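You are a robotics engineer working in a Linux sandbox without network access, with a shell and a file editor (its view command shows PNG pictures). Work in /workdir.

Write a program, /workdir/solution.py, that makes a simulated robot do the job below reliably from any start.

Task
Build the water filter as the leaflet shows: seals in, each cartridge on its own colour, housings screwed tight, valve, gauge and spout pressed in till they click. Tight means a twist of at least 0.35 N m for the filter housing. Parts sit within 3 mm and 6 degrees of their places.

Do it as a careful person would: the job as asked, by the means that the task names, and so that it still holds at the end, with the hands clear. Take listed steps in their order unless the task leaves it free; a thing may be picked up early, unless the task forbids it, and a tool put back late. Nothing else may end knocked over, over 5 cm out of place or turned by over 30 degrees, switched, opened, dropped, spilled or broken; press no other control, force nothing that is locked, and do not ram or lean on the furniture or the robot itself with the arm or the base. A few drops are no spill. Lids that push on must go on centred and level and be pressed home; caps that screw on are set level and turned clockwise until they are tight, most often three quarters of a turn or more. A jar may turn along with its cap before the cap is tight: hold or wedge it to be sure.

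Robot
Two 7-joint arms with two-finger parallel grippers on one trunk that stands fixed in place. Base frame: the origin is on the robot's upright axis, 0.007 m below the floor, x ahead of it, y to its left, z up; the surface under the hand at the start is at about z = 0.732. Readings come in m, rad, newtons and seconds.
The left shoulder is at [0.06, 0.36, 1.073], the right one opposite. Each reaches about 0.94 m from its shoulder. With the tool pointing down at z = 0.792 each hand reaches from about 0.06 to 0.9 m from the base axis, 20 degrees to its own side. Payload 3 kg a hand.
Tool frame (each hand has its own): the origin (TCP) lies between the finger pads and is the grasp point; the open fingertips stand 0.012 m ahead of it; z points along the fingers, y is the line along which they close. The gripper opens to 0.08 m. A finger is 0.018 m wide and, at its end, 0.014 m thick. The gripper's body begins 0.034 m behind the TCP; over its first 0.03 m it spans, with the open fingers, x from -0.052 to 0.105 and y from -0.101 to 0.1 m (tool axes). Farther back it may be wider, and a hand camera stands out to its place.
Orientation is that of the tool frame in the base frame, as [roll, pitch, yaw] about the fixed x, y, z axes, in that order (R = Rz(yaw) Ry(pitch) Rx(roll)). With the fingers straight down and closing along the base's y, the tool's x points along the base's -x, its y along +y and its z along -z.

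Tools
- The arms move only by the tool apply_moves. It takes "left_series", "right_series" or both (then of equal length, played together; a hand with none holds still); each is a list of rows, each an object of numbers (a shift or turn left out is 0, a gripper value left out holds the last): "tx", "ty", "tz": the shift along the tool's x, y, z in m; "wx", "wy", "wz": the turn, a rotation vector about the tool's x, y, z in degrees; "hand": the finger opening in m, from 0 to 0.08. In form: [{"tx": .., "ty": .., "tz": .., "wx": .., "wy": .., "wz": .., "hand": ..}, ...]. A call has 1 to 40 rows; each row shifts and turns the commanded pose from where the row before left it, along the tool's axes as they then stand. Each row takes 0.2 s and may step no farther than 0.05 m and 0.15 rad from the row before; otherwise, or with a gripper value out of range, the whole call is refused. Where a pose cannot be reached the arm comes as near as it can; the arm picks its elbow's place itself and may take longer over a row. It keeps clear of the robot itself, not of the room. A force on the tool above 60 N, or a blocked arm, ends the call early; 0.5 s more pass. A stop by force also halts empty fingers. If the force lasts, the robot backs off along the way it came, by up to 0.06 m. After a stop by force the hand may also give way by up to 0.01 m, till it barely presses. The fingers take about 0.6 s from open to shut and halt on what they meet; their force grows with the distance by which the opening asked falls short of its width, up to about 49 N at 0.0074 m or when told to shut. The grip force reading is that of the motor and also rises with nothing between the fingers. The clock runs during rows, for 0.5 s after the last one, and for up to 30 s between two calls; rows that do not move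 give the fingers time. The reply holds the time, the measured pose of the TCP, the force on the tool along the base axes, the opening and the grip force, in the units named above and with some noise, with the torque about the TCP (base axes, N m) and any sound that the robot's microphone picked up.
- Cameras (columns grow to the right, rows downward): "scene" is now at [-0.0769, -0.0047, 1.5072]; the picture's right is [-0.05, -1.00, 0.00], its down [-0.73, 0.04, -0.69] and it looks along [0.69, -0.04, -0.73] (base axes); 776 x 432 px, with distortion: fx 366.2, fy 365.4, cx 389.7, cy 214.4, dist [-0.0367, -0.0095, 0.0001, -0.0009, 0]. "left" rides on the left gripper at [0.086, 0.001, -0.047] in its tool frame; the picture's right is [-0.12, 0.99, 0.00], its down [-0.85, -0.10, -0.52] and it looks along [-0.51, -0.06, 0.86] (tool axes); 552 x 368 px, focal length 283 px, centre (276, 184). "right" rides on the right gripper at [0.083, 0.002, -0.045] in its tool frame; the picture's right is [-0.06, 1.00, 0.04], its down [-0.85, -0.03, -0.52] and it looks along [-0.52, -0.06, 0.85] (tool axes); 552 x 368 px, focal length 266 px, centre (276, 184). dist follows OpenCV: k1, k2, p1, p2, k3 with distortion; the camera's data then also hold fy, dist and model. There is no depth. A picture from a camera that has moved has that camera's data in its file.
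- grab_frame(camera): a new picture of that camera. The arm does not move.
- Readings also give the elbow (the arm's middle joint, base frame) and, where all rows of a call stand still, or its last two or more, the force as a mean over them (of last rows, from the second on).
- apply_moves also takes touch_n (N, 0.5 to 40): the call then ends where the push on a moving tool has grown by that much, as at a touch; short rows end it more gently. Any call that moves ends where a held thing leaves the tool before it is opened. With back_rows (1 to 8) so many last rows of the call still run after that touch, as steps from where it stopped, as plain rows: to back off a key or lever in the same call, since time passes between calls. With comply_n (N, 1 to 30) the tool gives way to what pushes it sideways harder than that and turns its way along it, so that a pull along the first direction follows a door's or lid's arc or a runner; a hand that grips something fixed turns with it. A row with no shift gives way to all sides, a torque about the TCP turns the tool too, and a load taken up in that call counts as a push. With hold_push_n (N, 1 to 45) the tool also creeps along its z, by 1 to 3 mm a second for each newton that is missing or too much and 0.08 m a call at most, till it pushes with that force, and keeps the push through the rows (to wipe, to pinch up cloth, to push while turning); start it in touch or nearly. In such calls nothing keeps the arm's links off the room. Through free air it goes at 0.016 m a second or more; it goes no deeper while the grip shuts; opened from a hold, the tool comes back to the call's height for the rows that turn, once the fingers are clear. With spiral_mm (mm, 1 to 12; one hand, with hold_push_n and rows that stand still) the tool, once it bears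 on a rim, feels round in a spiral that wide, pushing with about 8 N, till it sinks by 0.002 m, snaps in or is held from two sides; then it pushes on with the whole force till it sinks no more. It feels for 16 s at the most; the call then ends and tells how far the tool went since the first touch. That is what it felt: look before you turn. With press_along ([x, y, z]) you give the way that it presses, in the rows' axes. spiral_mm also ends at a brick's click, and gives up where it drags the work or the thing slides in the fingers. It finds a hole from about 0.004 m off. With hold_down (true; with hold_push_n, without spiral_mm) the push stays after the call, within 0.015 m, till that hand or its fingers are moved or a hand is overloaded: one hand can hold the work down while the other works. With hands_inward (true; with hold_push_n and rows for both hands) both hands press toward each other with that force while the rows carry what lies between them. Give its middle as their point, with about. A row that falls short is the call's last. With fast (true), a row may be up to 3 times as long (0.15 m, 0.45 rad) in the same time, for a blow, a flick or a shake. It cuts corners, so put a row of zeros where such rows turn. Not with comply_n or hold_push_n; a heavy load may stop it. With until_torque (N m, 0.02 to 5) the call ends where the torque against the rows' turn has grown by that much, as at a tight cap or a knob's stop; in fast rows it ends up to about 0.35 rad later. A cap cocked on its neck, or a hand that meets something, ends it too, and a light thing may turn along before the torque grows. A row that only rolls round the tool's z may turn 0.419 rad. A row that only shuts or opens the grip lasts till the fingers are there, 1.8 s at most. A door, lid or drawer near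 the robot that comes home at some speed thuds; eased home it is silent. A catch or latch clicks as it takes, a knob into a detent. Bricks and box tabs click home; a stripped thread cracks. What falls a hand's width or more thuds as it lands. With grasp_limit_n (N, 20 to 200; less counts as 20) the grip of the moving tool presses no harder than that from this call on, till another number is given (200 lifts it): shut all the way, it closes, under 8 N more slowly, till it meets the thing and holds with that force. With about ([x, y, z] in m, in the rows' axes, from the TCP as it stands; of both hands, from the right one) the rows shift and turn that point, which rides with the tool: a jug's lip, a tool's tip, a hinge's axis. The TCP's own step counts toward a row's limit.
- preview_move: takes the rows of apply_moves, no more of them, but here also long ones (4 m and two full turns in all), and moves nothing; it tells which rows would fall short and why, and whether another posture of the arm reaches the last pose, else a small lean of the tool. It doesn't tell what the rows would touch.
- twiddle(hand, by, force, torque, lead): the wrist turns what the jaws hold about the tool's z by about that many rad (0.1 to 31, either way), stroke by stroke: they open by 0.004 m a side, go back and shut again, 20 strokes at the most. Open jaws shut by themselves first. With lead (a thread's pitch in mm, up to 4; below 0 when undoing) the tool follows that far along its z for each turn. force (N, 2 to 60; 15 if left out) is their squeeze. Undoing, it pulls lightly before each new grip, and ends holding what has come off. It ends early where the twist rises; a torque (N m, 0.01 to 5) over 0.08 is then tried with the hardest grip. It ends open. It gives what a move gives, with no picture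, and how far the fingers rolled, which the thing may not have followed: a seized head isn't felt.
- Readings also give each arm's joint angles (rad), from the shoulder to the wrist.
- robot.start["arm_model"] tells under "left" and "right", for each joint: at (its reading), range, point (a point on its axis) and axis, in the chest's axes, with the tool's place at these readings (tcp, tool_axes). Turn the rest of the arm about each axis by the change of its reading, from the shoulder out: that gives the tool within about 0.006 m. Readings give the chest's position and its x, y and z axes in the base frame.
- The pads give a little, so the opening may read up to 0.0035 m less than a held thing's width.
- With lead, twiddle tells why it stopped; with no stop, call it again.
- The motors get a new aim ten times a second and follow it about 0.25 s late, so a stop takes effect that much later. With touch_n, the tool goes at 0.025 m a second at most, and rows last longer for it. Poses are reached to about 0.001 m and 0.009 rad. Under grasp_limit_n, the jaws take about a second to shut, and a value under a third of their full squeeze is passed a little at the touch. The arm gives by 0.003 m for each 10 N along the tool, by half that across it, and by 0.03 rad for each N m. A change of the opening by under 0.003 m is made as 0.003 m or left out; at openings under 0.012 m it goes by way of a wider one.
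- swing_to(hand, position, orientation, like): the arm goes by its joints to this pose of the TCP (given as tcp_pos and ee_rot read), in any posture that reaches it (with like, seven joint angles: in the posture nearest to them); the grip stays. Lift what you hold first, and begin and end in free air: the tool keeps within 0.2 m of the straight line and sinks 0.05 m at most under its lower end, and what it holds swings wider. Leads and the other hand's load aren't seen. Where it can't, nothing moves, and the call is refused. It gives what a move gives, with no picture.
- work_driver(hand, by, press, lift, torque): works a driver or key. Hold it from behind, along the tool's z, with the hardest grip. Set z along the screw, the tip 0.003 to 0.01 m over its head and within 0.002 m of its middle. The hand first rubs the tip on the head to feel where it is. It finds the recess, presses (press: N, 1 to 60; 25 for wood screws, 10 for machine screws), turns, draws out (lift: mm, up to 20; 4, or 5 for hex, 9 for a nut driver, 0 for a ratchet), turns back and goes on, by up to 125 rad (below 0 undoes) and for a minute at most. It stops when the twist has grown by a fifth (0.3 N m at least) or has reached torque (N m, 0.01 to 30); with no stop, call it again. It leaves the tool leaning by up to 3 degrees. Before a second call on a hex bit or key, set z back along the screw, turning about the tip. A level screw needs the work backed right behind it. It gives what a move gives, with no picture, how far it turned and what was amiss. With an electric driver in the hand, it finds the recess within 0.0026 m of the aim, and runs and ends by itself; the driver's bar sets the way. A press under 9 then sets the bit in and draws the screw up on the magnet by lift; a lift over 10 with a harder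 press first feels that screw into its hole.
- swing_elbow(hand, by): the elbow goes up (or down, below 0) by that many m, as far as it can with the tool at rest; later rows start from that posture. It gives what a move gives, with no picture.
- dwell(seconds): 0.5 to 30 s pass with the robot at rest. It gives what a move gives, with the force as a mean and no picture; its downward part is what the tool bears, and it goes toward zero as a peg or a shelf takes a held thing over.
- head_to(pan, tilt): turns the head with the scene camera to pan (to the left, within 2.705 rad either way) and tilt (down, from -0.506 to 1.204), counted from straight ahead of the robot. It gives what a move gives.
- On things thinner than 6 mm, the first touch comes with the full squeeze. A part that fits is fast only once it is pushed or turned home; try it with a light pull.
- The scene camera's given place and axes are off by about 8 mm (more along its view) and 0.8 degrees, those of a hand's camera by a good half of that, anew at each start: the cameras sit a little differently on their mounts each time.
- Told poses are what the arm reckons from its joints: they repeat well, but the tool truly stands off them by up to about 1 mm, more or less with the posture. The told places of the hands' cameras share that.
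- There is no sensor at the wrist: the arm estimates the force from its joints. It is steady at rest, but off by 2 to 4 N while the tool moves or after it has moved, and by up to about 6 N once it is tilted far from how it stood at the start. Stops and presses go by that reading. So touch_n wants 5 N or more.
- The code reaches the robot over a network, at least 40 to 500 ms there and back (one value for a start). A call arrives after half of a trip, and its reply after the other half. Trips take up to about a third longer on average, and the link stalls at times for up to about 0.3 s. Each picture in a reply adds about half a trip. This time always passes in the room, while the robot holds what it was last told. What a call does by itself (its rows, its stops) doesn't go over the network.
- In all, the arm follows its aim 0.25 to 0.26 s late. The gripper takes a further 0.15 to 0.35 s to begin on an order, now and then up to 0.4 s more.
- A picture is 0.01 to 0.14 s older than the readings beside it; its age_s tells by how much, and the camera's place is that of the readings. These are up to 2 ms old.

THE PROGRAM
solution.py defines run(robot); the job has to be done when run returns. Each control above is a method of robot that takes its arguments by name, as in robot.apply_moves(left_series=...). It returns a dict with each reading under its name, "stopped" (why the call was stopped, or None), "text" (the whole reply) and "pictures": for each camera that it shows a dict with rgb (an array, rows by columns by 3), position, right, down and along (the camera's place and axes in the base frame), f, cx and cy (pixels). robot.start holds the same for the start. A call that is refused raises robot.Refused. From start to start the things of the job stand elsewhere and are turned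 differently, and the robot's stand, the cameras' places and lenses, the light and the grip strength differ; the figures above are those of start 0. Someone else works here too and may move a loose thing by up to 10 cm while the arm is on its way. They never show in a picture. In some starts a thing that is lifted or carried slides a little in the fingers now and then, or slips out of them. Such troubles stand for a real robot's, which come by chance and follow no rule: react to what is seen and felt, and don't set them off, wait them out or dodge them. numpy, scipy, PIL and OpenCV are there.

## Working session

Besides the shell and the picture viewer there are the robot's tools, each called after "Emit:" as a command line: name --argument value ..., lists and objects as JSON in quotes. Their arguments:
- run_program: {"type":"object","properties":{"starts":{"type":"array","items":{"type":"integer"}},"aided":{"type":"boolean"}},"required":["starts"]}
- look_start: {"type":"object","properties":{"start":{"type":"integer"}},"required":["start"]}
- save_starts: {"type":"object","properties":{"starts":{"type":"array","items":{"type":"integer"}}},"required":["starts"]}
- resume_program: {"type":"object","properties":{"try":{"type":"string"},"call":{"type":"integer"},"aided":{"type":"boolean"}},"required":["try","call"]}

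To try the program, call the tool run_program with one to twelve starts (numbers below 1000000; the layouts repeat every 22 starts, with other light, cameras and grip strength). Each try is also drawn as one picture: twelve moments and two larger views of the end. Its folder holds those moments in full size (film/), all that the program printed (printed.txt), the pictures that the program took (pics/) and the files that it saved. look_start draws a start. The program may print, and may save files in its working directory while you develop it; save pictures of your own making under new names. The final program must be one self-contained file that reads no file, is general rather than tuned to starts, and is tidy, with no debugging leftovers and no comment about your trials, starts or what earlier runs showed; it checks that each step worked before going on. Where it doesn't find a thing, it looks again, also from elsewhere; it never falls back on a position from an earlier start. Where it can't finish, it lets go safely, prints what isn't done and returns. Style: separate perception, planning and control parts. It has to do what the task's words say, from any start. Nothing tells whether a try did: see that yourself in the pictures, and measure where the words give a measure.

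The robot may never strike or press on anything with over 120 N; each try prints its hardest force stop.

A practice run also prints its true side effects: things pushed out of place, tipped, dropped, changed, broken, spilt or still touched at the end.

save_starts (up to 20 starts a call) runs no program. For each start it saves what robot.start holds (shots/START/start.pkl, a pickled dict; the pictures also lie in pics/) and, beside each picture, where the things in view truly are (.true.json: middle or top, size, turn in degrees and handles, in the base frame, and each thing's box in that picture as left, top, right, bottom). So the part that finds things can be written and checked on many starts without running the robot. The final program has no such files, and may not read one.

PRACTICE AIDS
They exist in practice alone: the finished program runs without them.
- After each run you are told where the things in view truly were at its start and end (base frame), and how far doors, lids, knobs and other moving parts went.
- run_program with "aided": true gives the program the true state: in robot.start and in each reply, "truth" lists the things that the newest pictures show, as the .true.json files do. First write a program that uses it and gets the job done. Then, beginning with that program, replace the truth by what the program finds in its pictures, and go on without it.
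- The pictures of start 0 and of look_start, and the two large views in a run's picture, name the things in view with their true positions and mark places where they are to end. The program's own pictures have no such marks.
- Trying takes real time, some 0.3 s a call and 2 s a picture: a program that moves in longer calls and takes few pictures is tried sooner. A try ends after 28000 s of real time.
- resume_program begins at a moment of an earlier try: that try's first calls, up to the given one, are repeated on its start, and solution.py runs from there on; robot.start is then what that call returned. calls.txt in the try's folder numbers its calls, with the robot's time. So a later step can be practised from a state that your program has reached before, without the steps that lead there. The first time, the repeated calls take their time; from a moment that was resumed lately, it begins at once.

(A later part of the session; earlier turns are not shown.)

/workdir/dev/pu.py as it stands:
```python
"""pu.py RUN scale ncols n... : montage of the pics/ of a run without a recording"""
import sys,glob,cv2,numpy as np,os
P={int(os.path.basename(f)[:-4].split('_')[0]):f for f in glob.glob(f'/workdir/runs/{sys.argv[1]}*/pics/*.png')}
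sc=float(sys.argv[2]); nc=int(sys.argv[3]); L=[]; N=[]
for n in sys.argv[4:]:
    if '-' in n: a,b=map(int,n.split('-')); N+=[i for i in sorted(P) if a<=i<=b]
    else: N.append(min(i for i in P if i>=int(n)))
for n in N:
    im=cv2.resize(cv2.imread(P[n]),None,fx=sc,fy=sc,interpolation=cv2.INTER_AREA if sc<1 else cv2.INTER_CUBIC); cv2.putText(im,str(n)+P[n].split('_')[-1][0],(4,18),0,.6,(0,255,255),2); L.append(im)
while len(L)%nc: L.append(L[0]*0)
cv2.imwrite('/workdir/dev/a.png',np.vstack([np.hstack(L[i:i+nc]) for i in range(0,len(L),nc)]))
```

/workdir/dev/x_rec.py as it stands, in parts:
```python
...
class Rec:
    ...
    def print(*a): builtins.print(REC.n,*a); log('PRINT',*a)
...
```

View /workdir/dev/a.png

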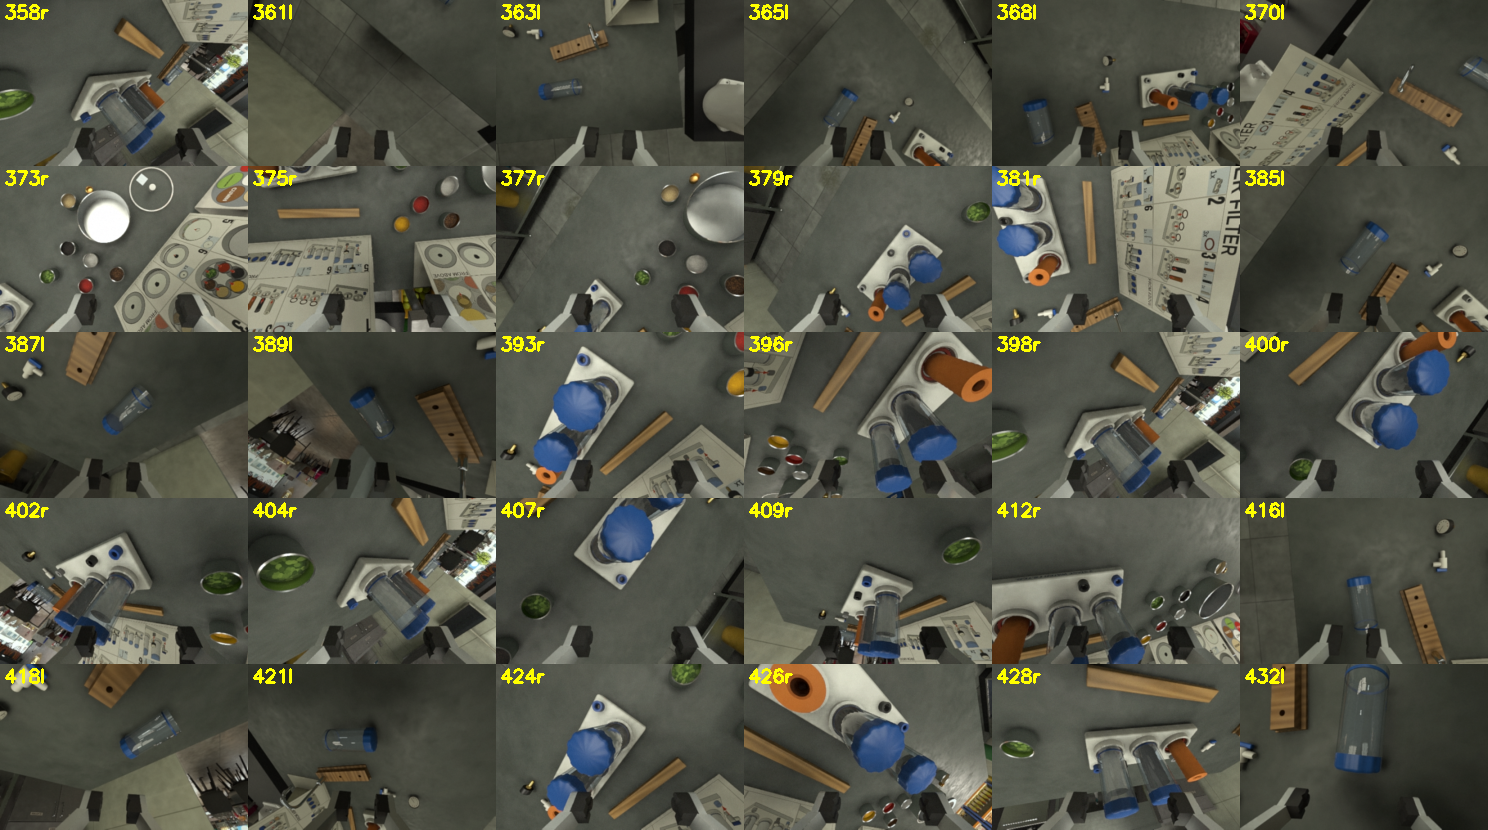

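```bash
cd /workdir && cat > dev/u3.py <<'EOF'
"""u3.py RUN pic_from pic_to: calls between two pictures"""
import sys,glob,os
run=sys.argv[1]; P=sorted(int(os.path.basename(f).split('_')[0]) for f in glob.glob(f'/workdir/runs/{run}/pics/*.png'))[3:]
C=[l.split() for l in open(f'/workdir/runs/{run}/calls.txt')]; G=[c for c in C if c[3]=='grab_frame']; M={int(c[0]):p for c,p in zip(G,P)}
last=0; out=[]
for c in C:
    last=M.get(int(c[0]),last)
    if int(sys.argv[2])<=last<int(sys.argv[3]) or M.get(int(c[0]))==int(sys.argv[3]): out.append(f"{c[0]}@{c[1]}:"+(f"PIC{M[int(c[0])]}" if int(c[0]) in M else c[3][:2])+''.join(c[4:]))
print(len(G),len(P),' '.join(out))
EOF
python dev/u3.py 054_start227 335 355; cat src/m_planning.py
```

```text
219 219 298@572.0:PIC335 299@572.1:PIC336 300@578.0:ap 301@578.0:PIC338 302@578.1:PIC339 303@582.1:ap 304@583.3:ap 305@584.5:ap 306@585.4:ap 307@586.2:ap 308@589.1:sw 309@591.9:sw 310@597.1:sw 311@599.7:sw 312@599.8:PIC350 313@602.3:sw 314@604.6:sw 315@604.7:PIC353 316@608.8:sw 317@608.9:PIC355


# ======================================================================================
# Planning
# ======================================================================================

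FAR = 0.05
FINGERS = 2 * len(FINGER_BALLS)
APPROACH = 0.06
LIFT = 0.07


class Failure(Exception):
    """A step could not be planned or did not work."""


@dataclass
class Limb:
    """One arm as it stands: its joints, its tool's pose, its opening and what it holds."""
    arm: Arm
    joints: np.ndarray
    tool: np.ndarray
    opening: float
    load: Thing = None
    grasp: Grasp = None

    def put(self, tool):
        self.tool = tool
        if self.load:
            self.load.pose = tool @ inverse(self.grasp.frame)

    def carried_balls(self):
        """Balls of the hand and its load, in the tool's frame."""
        balls = hand_balls(self.opening)
        return balls if self.load is None else np.vstack([balls, carried(inverse(self.grasp.frame), self.load.kind.balls)])

    def balls(self, joints=None):
        tool, links = self.arm.shape(self.joints if joints is None else joints)
        return np.concatenate([carried(tool, self.carried_balls()), links], -2)


@dataclass
class Stop:
    """A short straight path of the tool, with a posture for each of its poses."""
    hand: str
    tools: np.ndarray
    joints: np.ndarray
    cost: float


def batches(items, size=500):
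    return [items[start:start + size] for start in range(0, len(items), size)]


def crowding(room, least, ample):
    """The cost of having little room; infinite below the least."""
    return np.where(room < least, np.inf, 2.5 * np.clip((ample - room) / (ample - least), 0, 1) ** 2)


class Planner:
    """Finds postures and ways for the arms among the things of a world."""

    def __init__(self, world, limbs):
        self.world, self.limbs, self.random = world, limbs, np.random.default_rng(0)
        self.mishaps = []

    def rooms(self, balls, skip=(), table=True):
        """The free room round each ball, as far as it matters."""
        flat = balls.reshape(-1, 4)
        room = np.minimum(self.world.ground_distance(flat[:, :3], table) - flat[:, 3] + 1.5 * MM, FAR)
        loads = [limb.load for limb in self.limbs.values()]
        for thing in self.world.things:
            if thing not in skip and thing not in loads:
                near = np.nonzero(norm(flat[:, :3] - thing.middle) - flat[:, 3] < thing.kind.reach + FAR)[0]
                if len(near):
                    distance = thing.kind.distance(apply(inverse(thing.pose), flat[near, :3]))
                    room[near] = np.minimum(room[near], distance - flat[near, 3])
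        return room.reshape(balls.shape[:-1])

    def hand_cost(self, tools, openings, skip=(), touched=(), floor=0.0):
        """How tight it is for the hand along paths of poses (paths by poses); the fingers may meet what is touched."""
        costs = np.zeros(len(tools))
        for batch in batches(np.arange(len(tools))):
            balls = hand_balls(np.broadcast_to(openings[batch, None], tools[batch].shape[:-2]))
            balls = np.concatenate([apply(tools[batch], balls[..., :3]), balls[..., 3:]], -1)
            fingers = self.rooms(balls[..., :FINGERS, :], (*skip, *touched), table=False).min((-1, -2))
            fingers[(balls[..., 2] - balls[..., 3]).min((-1, -2)) < floor] = 0
            palm = self.rooms(balls[..., FINGERS:, :], skip).min((-1, -2))
            costs[batch] = 0.6 * crowding(fingers, 2.2 * MM, 7 * MM) + crowding(palm, 4 * MM, 18 * MM)
        return costs

    def arm_room(self, hand, joints):
        """The room that the links have from the things, and the hand from the robot's own body."""
        tool, links = self.limbs[hand].arm.shape(joints)
        front = carried(tool, np.vstack([CAMERA_BALLS, PALM_BALLS[:22:3]]))
        own = np.minimum(ball_gap(front, links[..., :-3, :]), ball_gap(np.concatenate([front, links[..., 6:, :]], -2), TRUNK_BALLS))
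        return np.minimum(self.rooms(links).min(-1), own + 0.01)

    def postures(self, hand, paths, rounds, avoid=None, haste=0.1):
        """The best postures along each path of poses (paths by poses) and their costs; each round tries one more."""
        limb = self.limbs[hand]
        options = limb.arm.solve(paths.reshape(-1, 4, 4)).reshape(*paths.shape[:2], -1, 7)
        strain = limb.arm.strain(options).max(1) + haste * np.nan_to_num(limb.arm.travel(options[:, 0], limb.joints))
        strain[~(np.abs(np.diff(options, axis=1)).max((1, 3), initial=0) < 0.9)] = np.inf
        joints, costs = np.full(paths.shape[:2] + (7,), np.nan), np.full(len(paths), np.inf)
        for _ in range(rounds):
            best = strain.argmin(1)
            rows = np.nonzero(strain.min(1) < costs)[0]
            if not len(rows):
                break
            chosen = options[rows, :, best[rows]]
            room = self.arm_room(hand, chosen).min(-1)
            if avoid is not None:
                room = np.minimum(room, ball_gap(limb.balls(chosen), avoid).min(-1) - 0.01)
            total = strain[rows, best[rows]] + crowding(room, 0.003, 0.05) + 2 * crowding(room, 0.003, 0.02)
            better = total < costs[rows]
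            costs[rows[better]], joints[rows[better]] = total[better], chosen[better]
            strain[rows] = np.where(limb.arm.travel(options[rows, 0], chosen[:, None, 0]) < 0.15, np.inf, strain[rows])
        return joints, costs

    def stops(self, hand, paths, costs, **options):
        """The best postures along the paths whose costs are finite, and the costs with theirs added.

        Poses of the tool like those in which something went wrong cost more.
        """
        joints = np.full(paths.shape[:2] + (7,), np.nan)
        costs, live = np.array(costs, float), np.nonzero(np.isfinite(costs))[0]
        for batch in batches(live):
            joints[batch], extra = self.postures(hand, paths[batch], 3 if len(live) > 400 else 10, **options)
            costs[batch] += extra
        for tool in self.mishaps:
            costs += 1.5 * np.exp(-(((paths - tool) * (2, 2, 2, 25)) ** 2).sum((2, 3)).min(1))
        return joints, costs

    def best_stop(self, hand, paths, costs, **options):
        joints, costs = self.stops(hand, paths, costs, **options)
        best = costs.argmin()
        return Stop(hand, paths[best], joints[best], costs[best]) if np.isfinite(costs[best]) else None

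    # ---- ways between postures

    def posture_room(self, hand, joints):
        limb = self.limbs[hand]
        balls = limb.balls(joints)
        room = np.minimum(self.rooms(balls).min(-1), self.arm_room(hand, joints) + 0.015)
        return np.minimum(room, ball_gap(balls, self.limbs[other(hand)].balls()) - 0.01)

    def route(self, hand, goal):
        """Postures that lead to the goal, joined by straight lines in the joints' space; None if there is no way."""
        tries = ((0.03, 30), (0.03, 80), (0.02, 30), (0.02, 80), (0.012, 30), (0.012, 80))
        return next(filter(None, (self.route_within(hand, goal, margin, count) for margin, count in tries)), None)

    def route_within(self, hand, goal, margin, count):
        """A route that keeps a margin except near its ends, among so many scattered postures."""
        arm, start = self.limbs[hand].arm, self.limbs[hand].joints
        ends = np.array([start, goal])
        end_rooms = self.posture_room(hand, ends)

        def free(joints):
            allowed = end_rooms - 0.003 + 0.1 * arm.travel(joints[:, None], ends)
            return self.posture_room(hand, joints) >= np.minimum(allowed.min(1), margin)

        def clear(a, b):
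            shares = np.linspace(0, 1, int(arm.travel(a, b) / 0.012) + 3)[1:-1, None]
            return all(free(a + part * (b - a)).all() for part in (shares[2::5], shares) if len(part))

        if clear(start, goal):
            return [goal]
        nodes = self.via_postures(arm, start, goal, count)
        nodes = np.vstack([ends, nodes[free(nodes)]])
        way = lazy_path(arm.travel(nodes[:, None], nodes) + 0.15, lambda i, j: clear(nodes[i], nodes[j]))
        return way and list(nodes[way[1:]])

    def via_postures(self, arm, start, goal, count):
        """Postures worth passing through: raised ones near the straight way, and scattered ones."""
        line = start + np.linspace(0, 1, 5)[:, None] * (goal - start)
        raised = np.vstack([line - lift * np.eye(7)[1] for lift in (0.12, 0.3, 0.55)])
        tools = arm.tool(np.array([start, goal]))
        away = [np.array([shifted(tool, height * EZ) for height in (0.05, 0.12, 0.22, 0.34)] + [backed(tool, 0.08)]) for tool in tools]
        options = [arm.solve(poses) for poses in away]
        near = [option[np.nan_to_num(arm.travel(option, end), nan=9).argmin()] for group, end in zip(options, (start, goal))
                for option in group]
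        loose = self.random.choice(raised, count)
        loose = loose + self.random.normal(size=(count, 7)) * (0.3, 0.2, 0.25, 0.3, 0.5, 0.4, 0.6)
        nodes = np.vstack([raised, near, loose])
        return nodes[np.isfinite(arm.strain(nodes))]

    def rest_posture(self, hand):
        """The arm drawn aside, out of the other's way and out of the head camera's view."""
        side = 1 if hand == "left" else -1
        tools = np.array([[pose((x, side * 0.5, self.world.table + 0.44)) @ turned(EZ, yaw) @ DOWN]
                          for x in (0.3, 0.36) for yaw in (-1.2, 0, 1.2)])
        return self.best_stop(hand, tools, np.repeat([0.0, 0.3], 3), haste=0.5).joints[0]

    # ---- places to look from

    def viewpoint(self, hand, points, mount, distance=0.22, elevation=55 * DEG, unlike=(), unrolled=(), work=()):
        """A posture from which the hand's camera sees the points.

        The view is unlike the given directions, and the picture's right is unlike the unrolled ones.
        It leaves the other arm room for the postures of its work.
        """
        limb, target = self.limbs[hand], np.mean(points, axis=0)
        sides = np.array([np.cos(up) * heading(azimuth) + np.sin(up) * EZ
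                          for up in np.array([8, 22, 38, 54, 70]) * DEG for azimuth in circle(16)] + [EZ])
        ranges = distance * np.array([1, 1.25, 1.6, 2.1])
        sides, ranges = np.tile(sides, (len(ranges), 1)), np.repeat(ranges, len(sides))
        eyes = target + ranges[:, None] * sides
        worker = replace(self.limbs[other(hand)], load=None)
        busy = np.vstack(worker.balls(np.vstack([worker.joints, *work])))
        seen = np.mean([self.world.visible(np.tile(point, (len(eyes), 1)), eyes, busy, slack=0.025) for point in points], axis=0)
        costs = 2.5 * np.log(ranges / distance) + 1.2 * (np.arcsin(sides[:, 2]) - elevation) ** 2 + 6 * (1 - seen)
        for side in unlike:
            costs += 2.5 * (sides @ unit(side)) ** 4
        rolls = turned(EZ, circle(8))
        for batch in np.array_split(np.argsort(costs), 5):
            tools = (pose(eyes[batch], axes_along(-sides[batch]))[:, None] @ rolls @ inverse(mount)).reshape(-1, 1, 4, 4)
            balls = carried(tools[:, 0], limb.carried_balls())
            room = np.minimum(self.rooms(balls).min(-1), ball_gap(balls, busy) - 0.02)
            total = np.repeat(costs[batch], len(rolls)) + crowding(room, 0.018, 0.045)
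            for right in unrolled:
                total += 2.5 * np.maximum(tools[:, 0, :3, 1] @ right, 0) ** 2
            stop = self.best_stop(hand, tools, total, avoid=busy, haste=0.8)
            if stop:
                return stop
        return None


def lazy_path(lengths, clear):
    """The shortest path from node 0 to node 1, asking as few edges as needed whether they are clear."""
    queue, done = [(lengths[0, 1], 0.0, [0])], set()
    for _ in range(400):
        while queue and queue[0][2][-1] in done:
            heapq.heappop(queue)
        if not queue:
            break
        _, length, way = heapq.heappop(queue)
        if len(way) > 1 and not clear(*way[-2:]):
            continue
        if way[-1] == 1:
            return way
        done.add(way[-1])
        for node in set(range(len(lengths))) - done:
            total = length + lengths[way[-1], node]
            heapq.heappush(queue, (total + lengths[node, 1] * (node != 1), total, way + [node]))
    return None
```

```bash
cd /workdir && python dev/u3.py 054_start228 50 260; python dev/pu.py 054_start228 0.45 6 60-190
```

```text
195 195 38@107.1:PIC51 39@115.0:sw 40@115.5:PIC54 41@120.5:ap 42@125.2:sw 43@128.1:ap 44@132.0:ap 45@134.0:ap 46@135.3:ap 47@136.8:ap 48@168.2:ap 49@171.7:sw 50@174.5:sw 51@176.7:sw 52@178.3:sw 53@178.8:PIC71 54@182.9:ap 55@184.3:ap 56@187.0:ap 57@188.8:sw 58@190.2:ap 59@193.8:sw 60@195.6:sw 61@196.1:PIC80 62@201.5:sw 63@202.0:PIC83 64@204.8:sw 65@205.3:PIC85 66@208.9:sw 67@212.2:sw 68@215.2:sw 69@215.7:PIC90 70@218.7:sw 71@219.2:PIC92 72@224.4:sw 73@224.9:PIC95 74@227.3:sw 75@227.8:PIC97 76@232.2:sw 77@232.7:PIC99 78@236.0:sw 79@238.7:sw 80@239.2:PIC103 81@241.6:sw 82@242.0:PIC105 83@244.6:sw 84@245.1:PIC107 85@247.1:sw 86@247.6:PIC109 87@252.8:sw 88@253.3:PIC112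 89@285.9:sw 90@286.4:PIC115 91@292.2:sw 92@292.7:PIC117 93@295.7:sw 94@296.2:PIC119 95@304.5:ap 96@307.1:sw 97@307.6:PIC123 98@311.7:ap 99@313.3:ap 100@315.3:ap 101@317.2:sw 102@320.2:sw 103@322.7:sw 104@323.2:PIC131 105@323.9:PIC132 106@328.4:ap 107@328.9:PIC134 108@329.6:PIC135 109@332.5:ap 110@334.1:ap 111@335.4:ap 112@336.9:ap 113@339.5:sw 114@340.0:PIC141 115@341.7:ap 116@344.1:ap 117@345.3:ap 118@347.1:ap 119@348.8:ap 120@350.4:ap 121@352.0:ap 122@353.1:ap 123@355.4:ap 124@359.0:ap 125@361.5:ap 126@362.7:ap 127@364.8:ap 128@366.4:ap 129@368.0:ap 130@369.6:ap 131@370.8:ap 132@372.6:ap 133@376.2:ap 134@378.8:ap 135@380.0:ap 136@382.6:ap 137@384.4:ap 138@386.0:ap 139@388.4:ap 140@389.6:ap 141@391.2:ap 142@394.8:ap 143@398.4:ap 144@402.0:ap 145@405.5:ap 146@407.3:ap 147@407.8:PIC178 148@412.6:sw 149@413.1:PIC180 150@416.3:sw 151@418.9:sw 152@421.1:sw 153@421.6:PIC184 154@426.7:sw 155@427.2:PIC187 156@430.1:sw 157@430.6:PIC189 158@433.4:sw 159@436.0:sw 160@438.7:sw 161@439.2:PIC193 162@441.1:sw 163@441.6:PIC195 164@446.0:sw 165@446.4:PIC197 166@448.5:sw 167@449.0:PIC199 168@454.6:sw 169@455.0:PIC202 170@458.8:sw 171@461.6:sw 172@462.1:PIC205 173@464.2:sw 174@464.7:PIC207 175@467.1:sw 176@467.6:PIC209 177@470.4:sw 178@470.9:PIC211 179@474.6:sw 180@475.1:PIC213 181@507.4:sw 182@507.9:PIC216 183@513.0:sw 184@513.5:PIC218 185@520.0:sw 186@520.4:PIC220 187@527.9:sw 188@528.4:PIC222 189@532.4:sw 190@532.9:PIC224 191@537.8:sw 192@538.2:PIC227 193@541.3:ap 194@544.7:sw 195@545.2:PIC230 196@549.3:ap 197@550.9:ap 198@552.9:ap 199@555.4:sw 200@558.0:sw 201@560.3:sw 202@560.8:PIC237 203@561.5:PIC238 204@565.9:ap 205@566.4:PIC240 206@567.1:PIC242 207@569.6:ap 208@570.1:PIC244 209@570.8:PIC245 210@573.7:ap 211@575.3:ap 212@576.8:ap 213@578.4:ap 214@579.8:sw 215@580.3:PIC251 216@582.0:ap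 217@585.1:ap 218@588.7:ap 219@591.9:ap 220@593.5:ap 221@594.0:PIC257 222@598.9:sw 223@599.4:PIC260
```

View /workdir/dev/a.png

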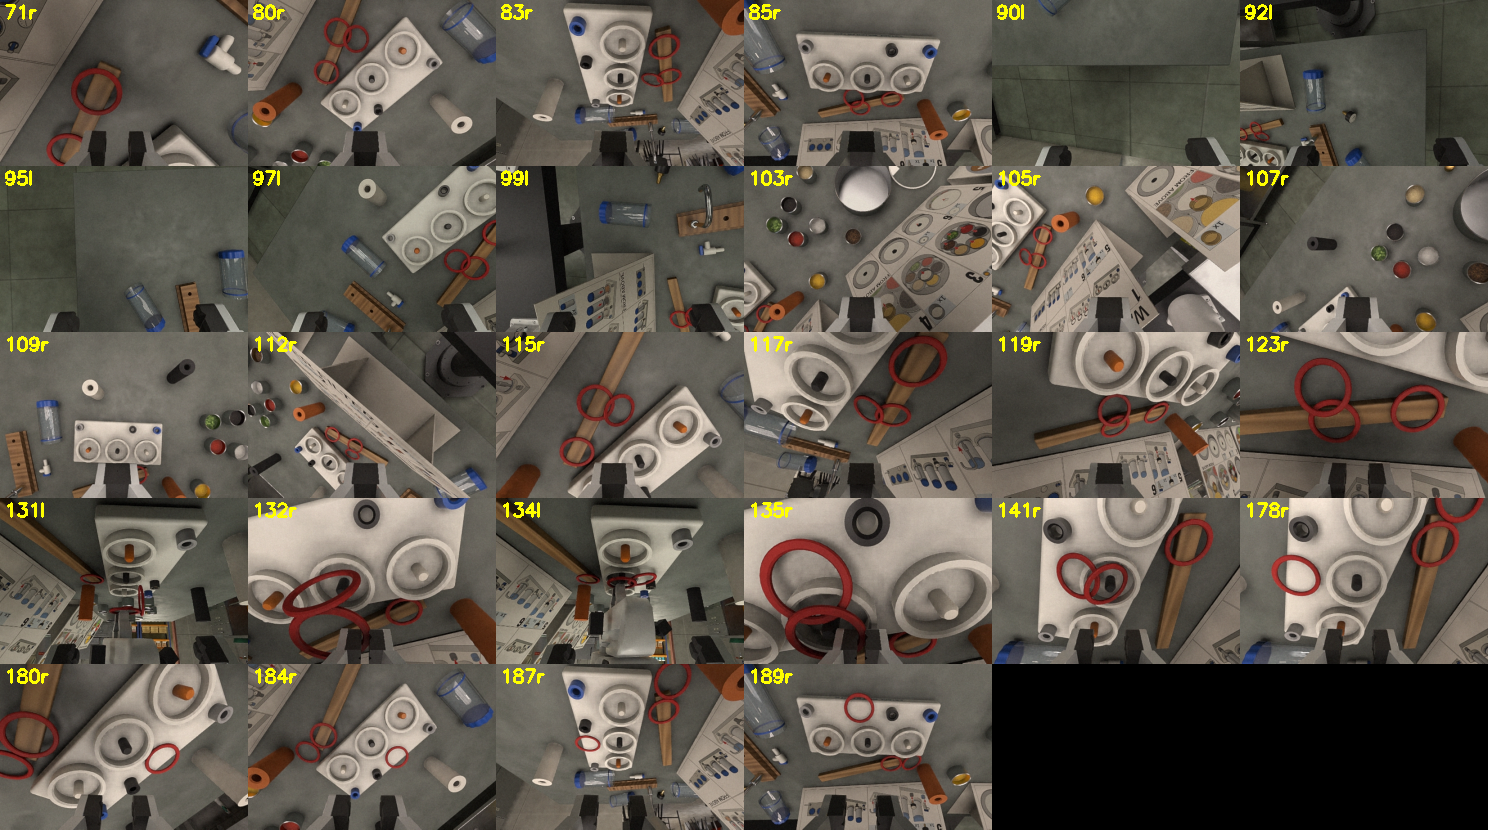

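```bash
cd /workdir && cat src/n_moves.py
```

```text
DETOUR, TOO_HARD = 3.0, 6.5
FINGERTIPS = Grasp(pose(12.1 * MM * EZ) @ DOWN, 15 * MM, 22 * MM)
SHUT_TIPS = [Grasp(turned(EZ, turn) @ pose(9 * MM * abs(np.sin(tilt)) * EZ) @ turned(EY, tilt) @ FINGERTIPS.frame, 0.0, 0.0, abs(tilt))
             for turn in circle(4) for tilt in np.array(both_ways(0, 20, 40, 60)) * DEG]


@dataclass
class Hold:
    """A way to take or leave a thing: the tool's poses and postures when drawn back, at the thing, and after the move."""
    hand: str
    grasp: Grasp
    tools: np.ndarray
    joints: np.ndarray
    cost: float

    @property
    def frame(self):
        return self.tools[1] @ inverse(self.grasp.frame)


class Station:
    """What it costs to take or leave a thing, by hand, by pose of the thing and by grasp."""

    def __init__(self, planner, thing, frames, grasps, rise=LIFT, extra=0.0, leaving=False, touched=(), back=0.0):
        tools = frames[:, None] @ np.array([grasp.frame for grasp in grasps])
        paths = np.stack([backed(tools, APPROACH), backed(tools, APPROACH / 2), tools,
                          raised(backed(tools, back / 2), rise / 2), raised(backed(tools, back), rise)], 2).reshape(-1, 5, 4, 4)
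        costs = (np.broadcast_to(extra, (2, *tools.shape[:2])) + [grasp.cost for grasp in grasps]).reshape(2, -1)
        costs[:, paths[:, 2, 2, 2] > 0.3] = np.inf
        openings = np.tile([grasp.release if leaving else grasp.opening for grasp in grasps], len(frames))
        live = np.isfinite(costs).any(0)
        costs[:, live] += planner.hand_cost(paths[live], openings[live], (thing,), touched, thing.kind.lowest(frames[0]))
        joints, costs = zip(*(planner.stops(hand, paths[:, ::2], cost) for hand, cost in zip(HANDS, costs)))
        self.grasps, self.paths = grasps, paths[:, ::2].reshape(*tools.shape[:2], 3, 4, 4)
        self.joints, self.costs = np.reshape(joints, (2, *tools.shape[:2], 3, 7)), np.reshape(costs, (2, *tools.shape[:2]))

    def best(self, extra=0.0):
        """The cheapest hold, given further costs by hand, pose and grasp; None if there is none."""
        total = self.costs + extra
        hand, frame, grasp = index = np.unravel_index(total.argmin(), total.shape)
        if np.isfinite(total[index]):
            return Hold(HANDS[hand], self.grasps[grasp], self.paths[frame, grasp], self.joints[index], total[index])
        return None

    @property
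    def least(self):
        return self.costs.min(1, keepdims=True)


def only(hand):
    return np.where(np.array(HANDS) == hand, 0, np.inf)[:, None, None]


class Tactician:
    """Chooses hands, grasps and places for moving things."""

    def __init__(self, planner):
        self.planner, self.world = planner, planner.world

    def standing_cost(self, thing, frames, least, ample, skip=()):
        """How tight it is for the thing itself at each pose."""
        rooms = [self.planner.rooms(carried(batch, thing.kind.balls), (thing, *skip), table=False).min(-1)
                 for batch in batches(frames, 200)]
        return crowding(np.concatenate(rooms), least, ample)

    def taking(self, thing):
        """Taking a thing where it is: straight up or, if there is no room for that, back along the way that the hand came."""
        under = REST if thing.middle[2] < self.world.table + REST_TOP + 6 * MM else BASE
        station = partial(Station, self.planner, thing, thing.kind.spins(thing.pose), thing.kind.grasps,
                          touched=self.world.all_of(REST, under) if thing.kind is SEAL else ())
        upward = station()
        return upward if upward.costs.min() < np.inf or thing.kind is SPOUT else station(rise=3 * MM, back=APPROACH)

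    def seating(self, thing, seat, grasps, turns=24):
        """Setting a part loosely into its seat. A fitting may go in at any turn, since it can be turned there."""
        base = self.world.base
        spins = wrap(circle(turns))
        frames = seat.frame(base, seat.loose) @ turned(EZ, spins)
        extra = np.zeros(len(spins))
        if not thing.kind.round:
            extra = (spins != 0) * 2.0 + 0.5 * np.abs(spins) + self.standing_cost(thing, frames, 4 * MM, 10 * MM, (base,))
        return Station(self.planner, thing, frames, grasps, seat.clear - seat.loose, extra[:, None], leaving=True,
                       touched=(base,) if thing.kind is SEAL else ())

    def spots(self, thing, count=400, rests=()):
        """Poses on free parts of the table, in the given ways of resting or the usual ones, with their costs."""
        kind, random = thing.kind, np.random.default_rng(0)
        rests = np.array([rest for rest in rests or kind.rests[:2] if kind.lowest(rest) < 2 * MM])
        x, y, yaw = random.uniform((0.4, -0.5, -np.pi), (0.8, 0.5, np.pi), (6 * count, 3)).T
        frames = flat_pose(x, y, self.world.table, yaw) @ rests[random.integers(len(rests), size=len(x))]
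        costs = self.standing_cost(thing, frames, 0.02, FAR) + np.where(self.world.on_table(place(frames)), 0, np.inf)
        best = np.argsort(costs, kind="stable")[:count]
        return frames[best], costs[best]

    def probe(self):
        """A way to set the fingertips on a free part of the table, near the base."""
        patch = Thing(SEAL, np.eye(4))
        frames, costs = self.spots(patch)
        costs = costs + 5 * norm(place(frames) - place(self.world.base.pose))
        return Station(self.planner, patch, frames, [FINGERTIPS], extra=costs[:, None]).best()

    def detour(self, thing, grasps, before, after):
        """The best way to set a thing down so as to take it anew; None if there is none.

        Before and after are costs by hand and grasp: of the given grasps so far, and of the kind's grasps from then on.
        """
        spots, costs = self.spots(thing)
        frames = thing.kind.spins(spots[:, None], 4)
        spins = frames.shape[1]
        leaving = Station(self.planner, thing, np.vstack(frames), grasps, extra=costs.repeat(spins)[:, None] + before, leaving=True)
        chosen = np.argsort(leaving.costs.min((0, 2)).reshape(-1, spins).min(1))[:100]
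        again = Station(self.planner, thing, np.vstack(frames[chosen]), thing.kind.grasps, extra=after + DETOUR)
        onward = np.full(len(spots), np.inf)
        onward[chosen] = again.costs.min((0, 2)).reshape(-1, spins).min(1)
        return leaving.best(onward.repeat(spins)[:, None])

    def unloading(self, thing, hand, grasp):
        """A way to set a thing down so that it rests or, failing that, has least far to topple; None if there is none."""
        kind, leans = thing.kind, np.vstack([angle * DEG * heading(circle(8)) for angle in (0, 15, 30, 45)])
        hanging = pose(axes=rotation(leans)) @ DOWN @ pose(axes=grasp.frame[:3, :3].T)
        frames, costs = self.spots(thing, 1500, [raised(frame, -kind.lowest(frame)) for frame in hanging])
        rests = np.vstack([kind.spins(rest) for rest in kind.rests[:2]])
        costs = costs + 6 * angle_between(frames[:, None, 2, :3], rests[:, 2, :3]).min(1)
        return (self.detour(thing, [grasp], only(hand), 0.0)
                or Station(self.planner, thing, frames, [grasp], extra=costs[:, None] + only(hand), leaving=True).best())

    def pick(self, thing, seat, reluctance):
        """The hold in which to take a part that is bound for a seat, and the one to set it down in if that is better by far enough."""
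        grasps = thing.kind.grasps
        taking, seating = self.taking(thing), self.seating(thing, seat, grasps)
        direct = (taking.least + seating.least).min() - reluctance
        if taking.costs.min() + seating.costs.min() + 2 * DETOUR < direct:
            easiest = np.argsort(taking.costs.min((0, 1)))[:6]
            leaving = self.detour(thing, [grasps[index] for index in easiest], taking.least[..., easiest], seating.least)
            if leaving and leaving.cost < direct:
                return taking.best(only(leaving.hand) + [0 if grasp is leaving.grasp else np.inf for grasp in grasps]), leaving
        if direct < np.inf or taking.costs.min() + seating.costs.min() == np.inf:
            return taking.best(seating.least), None
        hold = taking.best()
        leaving = self.unloading(thing, hold.hand, hold.grasp)
        return leaving and hold, leaving

    def along(self, thing, ways, grasps, extra=0.0, moving=()):
        """The best hold that takes a thing along one of the ways (ways by poses), with others moving along.

        Extra costs may be given by grasp and way.
        """
        tools = (ways[:, None] @ np.array([grasp.frame for grasp in grasps])[:, None]).reshape(-1, *ways.shape[1:])
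        paths = np.concatenate([backed(tools[:, :1], APPROACH), tools, backed(tools[:, -1:], APPROACH)], 1)
        openings = np.tile([grasp.release for grasp in grasps], len(ways))
        costs = (np.broadcast_to(extra, (len(grasps), len(ways))).T + [grasp.cost for grasp in grasps]).ravel()
        costs += np.maximum(self.planner.hand_cost(paths[:, :2], openings, (thing,)),
                            self.planner.hand_cost(paths[:, 2:], openings, (thing, *moving)))
        joints, costs = map(np.array, zip(*(self.planner.stops(hand, paths, costs, haste=0.3) for hand in HANDS)))
        hand, best = np.unravel_index(costs.argmin(), costs.shape)
        return Hold(HANDS[hand], grasps[best % len(grasps)], paths[best], joints[hand, best], costs[hand, best])

    def stroke(self, thing, turn, grasps):
        """A hold that turns an upright thing about its axis by as much of the given angle as can be; and that angle."""
        starts, found = thing.kind.spins(thing.pose, 24), []
        for share in (1, 0.75, 0.55, 0.4, 0.28, 0.18, 0.12, 0.07):
            loss = 2.5 * np.log(1 / share) + (share < 1)
            if all(hold.cost > loss + 0.5 for hold, _ in found):
                angles = np.linspace(0, share * turn, int(abs(share * turn) / 0.4) + 2)
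                found.append((self.along(thing, starts[:, None] @ turned(EZ, angles), grasps, loss), angles[-1]))
        hold, angle = min(found, key=lambda option: option[0].cost)
        if hold.cost == np.inf:
            raise Failure(f"no hand can turn the {thing.kind.name}")
        return hold, angle

    def shove(self, thing):
        """A way for the shut fingertips to push a thing into the open and into reach; None if there is none."""
        random, count, balls = self.planner.random, 3000, carried(thing.pose, thing.kind.balls)
        yaws, lengths = random.uniform((-np.pi, 0.02), (np.pi, 0.15), (count, 2)).T
        aims, shares = random.choice(balls, count), np.linspace(0, 1, 9)
        x, y, z = (aims[:, :3] + aims[:, 3:] * random.uniform((-1, -1, -0.8), (1, 1, 0.6), (count, 3))).T
        lines = flat_pose(x, y, np.maximum(z, self.world.table + 2 * MM), yaws)
        ahead, aside, _, radii = np.moveaxis(carried(inverse(lines), balls), -1, 0)
        rear = np.where(np.abs(aside) < radii + 14 * MM, ahead - radii, 0).min(1)
        ways = lines[:, None] @ pose((rear[:, None] - 20 * MM + (lengths[:, None] + 8 * MM) * shares)[..., None] * EX)
        moved = shifted(thing.pose, (lengths[:, None] * shares)[..., None] * heading(yaws)[:, None])
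        pressed = min(self.planner.rooms(balls, (thing,), table=False).min(), 0) - 2 * MM
        costs = self.standing_cost(thing, moved, pressed, 5 * MM).mean(1) + 2 * self.standing_cost(thing, moved[:, -1], 8 * MM, 40 * MM)
        costs += 12 * lengths + 4 * np.abs(aside.mean(1)) / thing.kind.reach + 60 * (z - self.world.table)
        costs += 5 * ~self.world.on_table(place(moved[:, -1]))
        costs += 90 * np.maximum(self.stretch(apply(moved[:, -1], thing.kind.middle[None])) - 0.86, 0)
        tips = self.planner.rooms(carried(ways, mm((0, 0, 9, 9))), (thing,), table=False).min((1, 2))
        order = np.argsort(costs + crowding(tips, 2.2 * MM, 7 * MM))
        holds = (self.along(None, ways[best], SHUT_TIPS, costs[best], (thing,)) for best in batches(order[:600], 60))
        return next((hold for hold in holds if hold.cost < np.inf), None)

    def stretch(self, points):
        """How far the nearest of some points is from the nearer shoulder."""
        return norm(points[..., None, :] - [limb.arm.shoulder for limb in self.planner.limbs.values()]).min((-1, -2))

    def overreach(self, frames, seats):
        """For each pose of the base, a rough cost of how far a wrist has to go from a shoulder to work at the seats."""
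        needs = [self.stretch(apply(frames, seat.spot + wrists)) - easy for seat in seats for wrists, easy in WRISTS[seat.kind]]
        return 250 * np.max(needs, axis=0, initial=0)

    def handy(self, kind):
        """The grasps in which a kind can be taken with ease, where it is or from elsewhere on the table."""
        part = Thing(kind, np.eye(4))
        frames = np.vstack(kind.spins(self.spots(part, 80)[0][:, None], 4))
        stations = [Station(self.planner, part, frames, kind.grasps), *map(self.taking, self.world.loose(kind))]
        return [grasp for grasp, *costs in zip(kind.grasps, *(station.costs.min((0, 1)) for station in stations)) if min(costs) < 4]

    def hardship(self, frames, seats):
        """For each pose of the base, what the hardest of the work at the seats would cost."""
        if seats[0].kind not in FITTINGS:
            return self.overreach(frames, seats)
        world, before, costs = self.world, self.world.base.pose, np.zeros(len(frames))
        for seat in seats:
            part, handy = Thing(seat.kind, np.eye(4)), self.handy(seat.kind) or seat.kind.grasps
            for index in np.nonzero(costs < np.inf)[0]:
                world.move_base(frames[index])
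                pressing = self.seating(part, seat, part.kind.grasps, 24 if part.kind.round else 1)
                costs[index] = max(costs[index], pressing.costs.min() + self.seating(part, seat, handy).costs.min())
            world.move_base(before)
        return costs

    def drag(self, handle, seats):
        """A hold on the handle that moves the base to where the work at the seats is easier; None if there is no need or way.

        By a housing the base can be lifted over low things, but only turned clockwise, since the other way undoes the thread.
        By a collar or a port it may fail to turn along, so it needs room for that case too.
        """
        base, random, count = self.world.base, self.planner.random, 4000
        now = self.hardship(base.pose[None], seats)[0]
        if now < TOO_HARD:
            return None
        shifts, yaws = random.laplace(0, 0.07, (count, 3)) * (1, 1, 0), wrap(random.laplace(0, 0.6, count))
        lifts, steps = np.zeros(count), 6
        if handle is not base:
            yaws, lifts, steps = -5.2 * random.uniform(0, 1, count) ** 2, random.choice(mm(0, 0, 0, 28, 52), count), 12
        shares, aloft = np.pad(np.linspace(0, 1, steps + 1), 1, "edge"), np.pad(np.ones(steps + 1), 1)
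        ways = shifted(base.pose @ turned(EZ, yaws[:, None] * shares), shifts[:, None] * shares[:, None])
        ways[..., 2, 3] += lifts[:, None] * aloft
        costs = np.where(self.world.on_table(place(ways[:, -1])), 5 * norm(shifts) + 0.7 * np.abs(yaws) + 80 * lifts, np.inf)
        costs += self.standing_cost(base, ways[:, 3:], 6 * MM, 30 * MM, self.world.mounted).mean(1)
        if handle is base:
            costs += np.minimum(self.standing_cost(base, shifted(base.pose, shifts), 0, 10 * MM, self.world.mounted), 2)
        else:
            costs += self.overreach(ways[:, -1], [HANDLE])
        order, totals = np.argsort(costs + self.overreach(ways[:, -1], seats) / 2 + random.uniform(0, 3, count)), np.full(count, np.inf)
        grasps = [grasp for grasp in handle.kind.grasps if grasp.tilt < 40 * DEG]
        for likely in batches(order[:80], 20):
            hardships = self.hardship(ways[likely, -1], seats)
            totals[likely] = costs[likely] + np.where(hardships < now - 2, hardships, np.inf)
            best = np.argsort(totals)[:5]
            paths = handle.kind.spins((ways[best] @ inverse(base.pose) @ handle.pose)[:, :, None], 24).swapaxes(1, 2)
            extra = totals[best] + (jamming(grasps, yaws[best]) if handle is base else 0)
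            hold = self.along(handle, np.vstack(paths), grasps, extra.repeat(paths.shape[1], -1), (base, *self.world.mounted))
            if hold.cost < TOO_HARD + 1:
                break
        return hold if hold.cost < np.inf else None


def jamming(grasps, turns):
    """By grasp on the base and turn, the cost of the risk that the fingers slip round their handle and jam against a collar."""
    slips = turned(EZ, turns[:, None] * np.linspace(0, 1, 16))
    rooms = [BASE.room(carried(pose(place(grasp.frame)) @ slips @ pose(axes=grasp.frame[:3, :3]), finger_balls(grasp.release)))
             for grasp in grasps]
    return crowding(np.min(rooms, -1), 1 * MM, 2 * MM)


def wrist_points(tilt=0.0, *sides):
    """Where the wrist is, from a spot of the base, when the hand works there tilted towards each of the sides; in degrees."""
    return 0.05 * EZ + 0.207 * (np.cos(tilt * DEG) * EZ + np.sin(tilt * DEG) * heading(np.array(sides or [0]) * DEG))


WRISTS = {HOUSING: [(wrist_points(), 0.77)], VALVE: [(wrist_points(60, 180, 225, 270), 0.72), (wrist_points(25, 250), 0.73)],
          GAUGE: [(wrist_points(30, 270), 0.73)], SPOUT: [(wrist_points(), 0.78)]}
```

```bash
cd /workdir && python dev/u3.py 054_start240 800 1400 | sed 's/@[0-9.]*:/:/g; s/ [0-9]*:sw/ s/g; s/ [0-9]*:ap/ A/g'
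```

```text
357 357 752:PIC809 s 754:PIC811 s 756:PIC813 A s s 760:PIC817 A A A s s s s 768:PIC825 769:PIC826 A 771:PIC828 772:PIC829 A A A 776:PIC833 s 778:PIC836 A s 781:PIC839 A A A A A 787:PIC845 s s 790:PIC848 A s 793:PIC851 A A A A A 799:PIC857 s s 802:PIC860 A s s 806:PIC864 A A A A A A A A A A A A A 820:PIC878 s 822:PIC880 s s s 826:PIC885 s 828:PIC887 s 830:PIC889 A s s s s 836:PIC895 A A A s A s s 844:PIC903 s 846:PIC905 s 848:PIC907 s 850:PIC909 s s 853:PIC912 s 855:PIC914 s s s 859:PIC918 s 861:PIC920 s 863:PIC922 s 865:PIC924 s 867:PIC926 s s 870:PIC930 s 872:PIC932 s 874:PIC934 s s 877:PIC937 s s 880:PIC940 s 882:PIC942 s 884:PIC944 s 886:PIC946 s s s s 891:PIC951 s 893:PIC953 s 895:PIC955 A s s s s 901:PIC962 A A A s s s s s s 911:PIC972 s 913:PIC974 914:PIC975 A 916:PIC977 s 918:PIC979 919:PIC980 A 921:PIC982 s 923:PIC984 924:PIC985 A 926:PIC987 s 928:PIC989 929:PIC990 A 931:PIC992 s 933:PIC994 934:PIC995 A A A 938:PIC999 s s 941:PIC1002 s 943:PIC1004 A s 946:PIC1007 A A A A 951:PIC1012 s s 954:PIC1015 s 956:PIC1017 A s s 960:PIC1022 A A A A s s s 968:PIC1030 s 970:PIC1032 s 972:PIC1034 s s 975:PIC1037 s 977:PIC1039 s 979:PIC1041 s 981:PIC1043 s 983:PIC1045 s s 986:PIC1048 s 988:PIC1050 s 990:PIC1052 s 992:PIC1054 s 994:PIC1056 995:PIC1057 s 997:PIC1059 s 999:PIC1061 A s 1002:PIC1064 A A A A A 1008:PIC1071 s 1010:PIC1073 s 1012:PIC1075 s s 1015:PIC1078 s 1017:PIC1080 s s 1020:PIC1083 s s 1023:PIC1086 s 1025:PIC1088 s 1027:PIC1090 s 1029:PIC1092 s 1031:PIC1094 s s 1034:PIC1097 s 1036:PIC1099 s 1038:PIC1101 s 1040:PIC1103 s s 1043:PIC1106 1044:PIC1107 s 1046:PIC1109 s 1048:PIC1111 A s s 1052:PIC1116 A A A A 1057:PIC1121 s 1059:PIC1123 s 1061:PIC1125 A s s 1065:PIC1129 A A A A s s 1072:PIC1136 s s 1075:PIC1139 s s 1078:PIC1142 s s 1081:PIC1145 s 1083:PIC1147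 s 1085:PIC1149 s 1087:PIC1151 s 1089:PIC1153 s s 1092:PIC1156 s 1094:PIC1158 s 1096:PIC1160 s 1098:PIC1162 s 1100:PIC1164 1101:PIC1165 s 1103:PIC1168 s 1105:PIC1170 A s 1108:PIC1173 A A A A s s 1115:PIC1180 s s 1118:PIC1183 s 1120:PIC1185 s s 1123:PIC1188 s 1125:PIC1190 s 1127:PIC1192 s 1129:PIC1194 s 1131:PIC1196 s s 1134:PIC1199 s 1136:PIC1201 s 1138:PIC1203 s 1140:PIC1205 s 1142:PIC1207 1143:PIC1208 s 1145:PIC1210 s 1147:PIC1212 A s s 1151:PIC1216 A A A A A 1157:PIC1222 s s s 1161:PIC1226 s 1163:PIC1228 A s s 1167:PIC1233 A A A A A A A A A 1177:PIC1243 s s 1180:PIC1246 s 1182:PIC1248 s
```

```bash
cd /workdir && python dev/pu.py 054_start240 0.45 6 895 903 951 962 972 974 975 992 994 995 999 1002 1004 1007 1012 1015 1017 1022 1030 1032 1034 1057 1059 1064 1071 1073 1107 1109 1116 1121 1123 1129 1136 1138 1173 1216 1222 1226 1233 1243 1246 1248
```

```text
(no output)
```

View /workdir/dev/a.png

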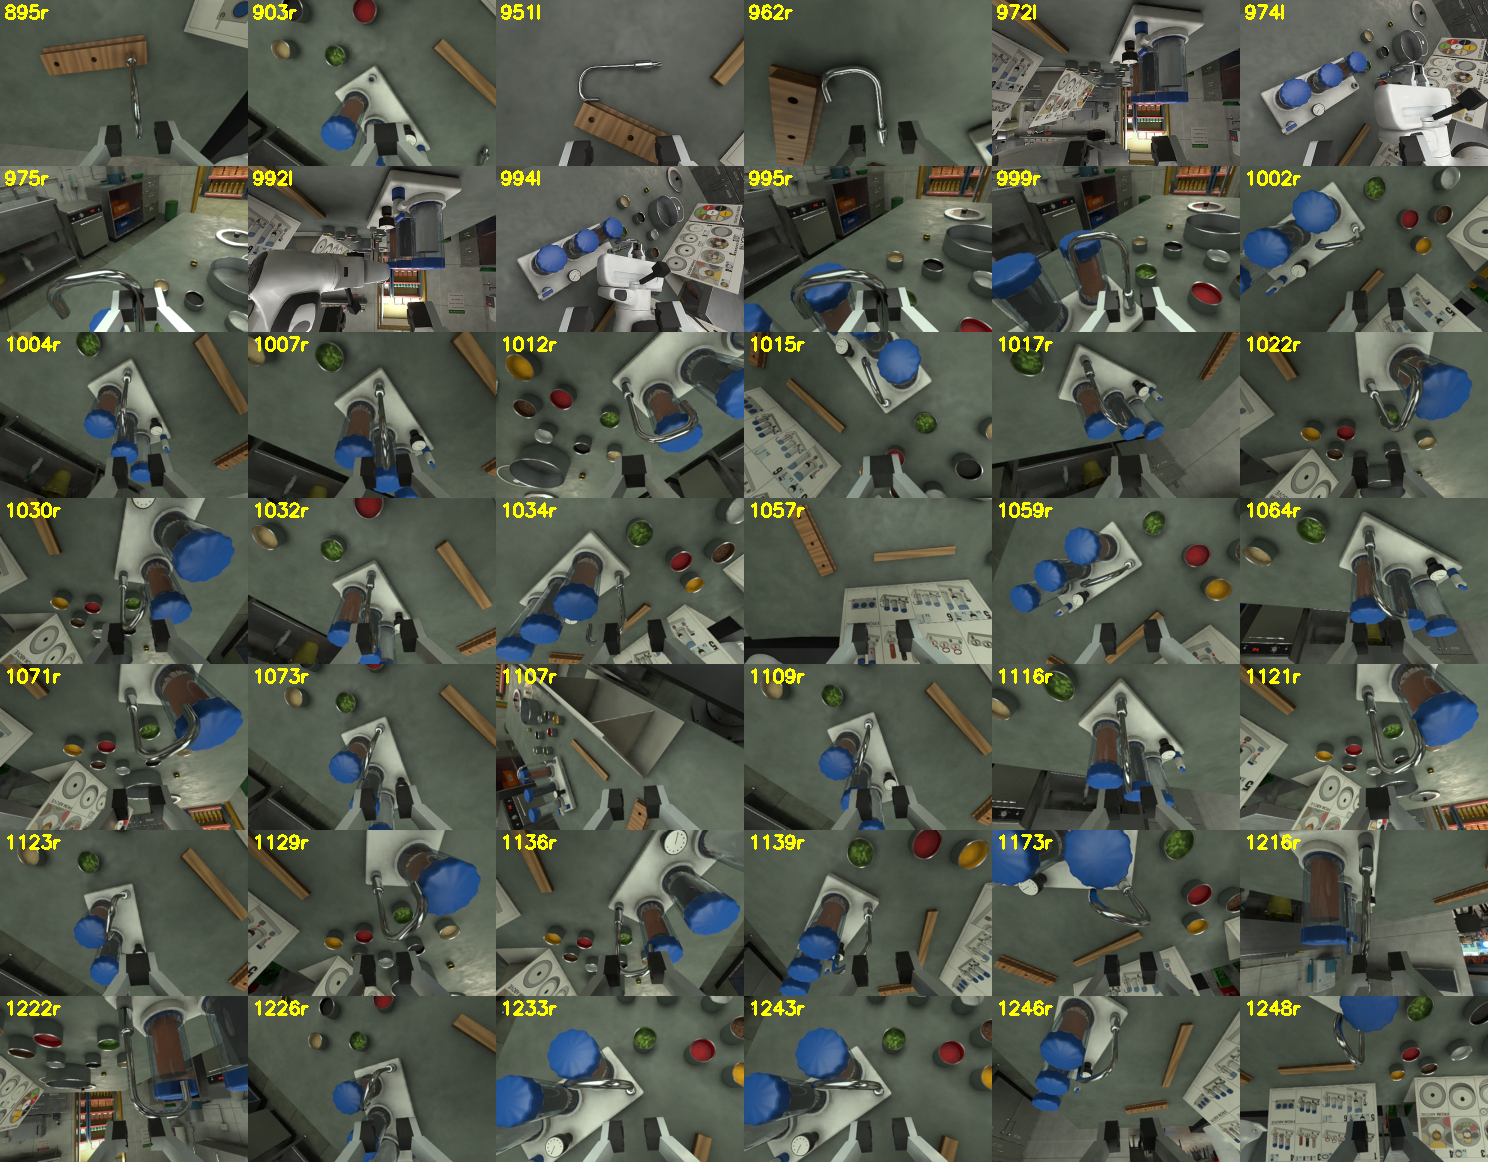

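```bash
cd /workdir && cp solution.py data/solution_054.py && cat > solution.py <<'EOF'
import pickle
def run(robot):
    pickle.dump({k:v for k,v in robot.start.items() if k!='pictures'},open('probe.pkl','wb'))
    print(robot.start['right_tcp_pos'],robot.start['right_joint angles'],robot.start['right_width'],robot.start['left_tcp_pos'],robot.start['left_joint angles'])
    raise SystemExit('probe only')
EOF
```

```text
(no output)
```

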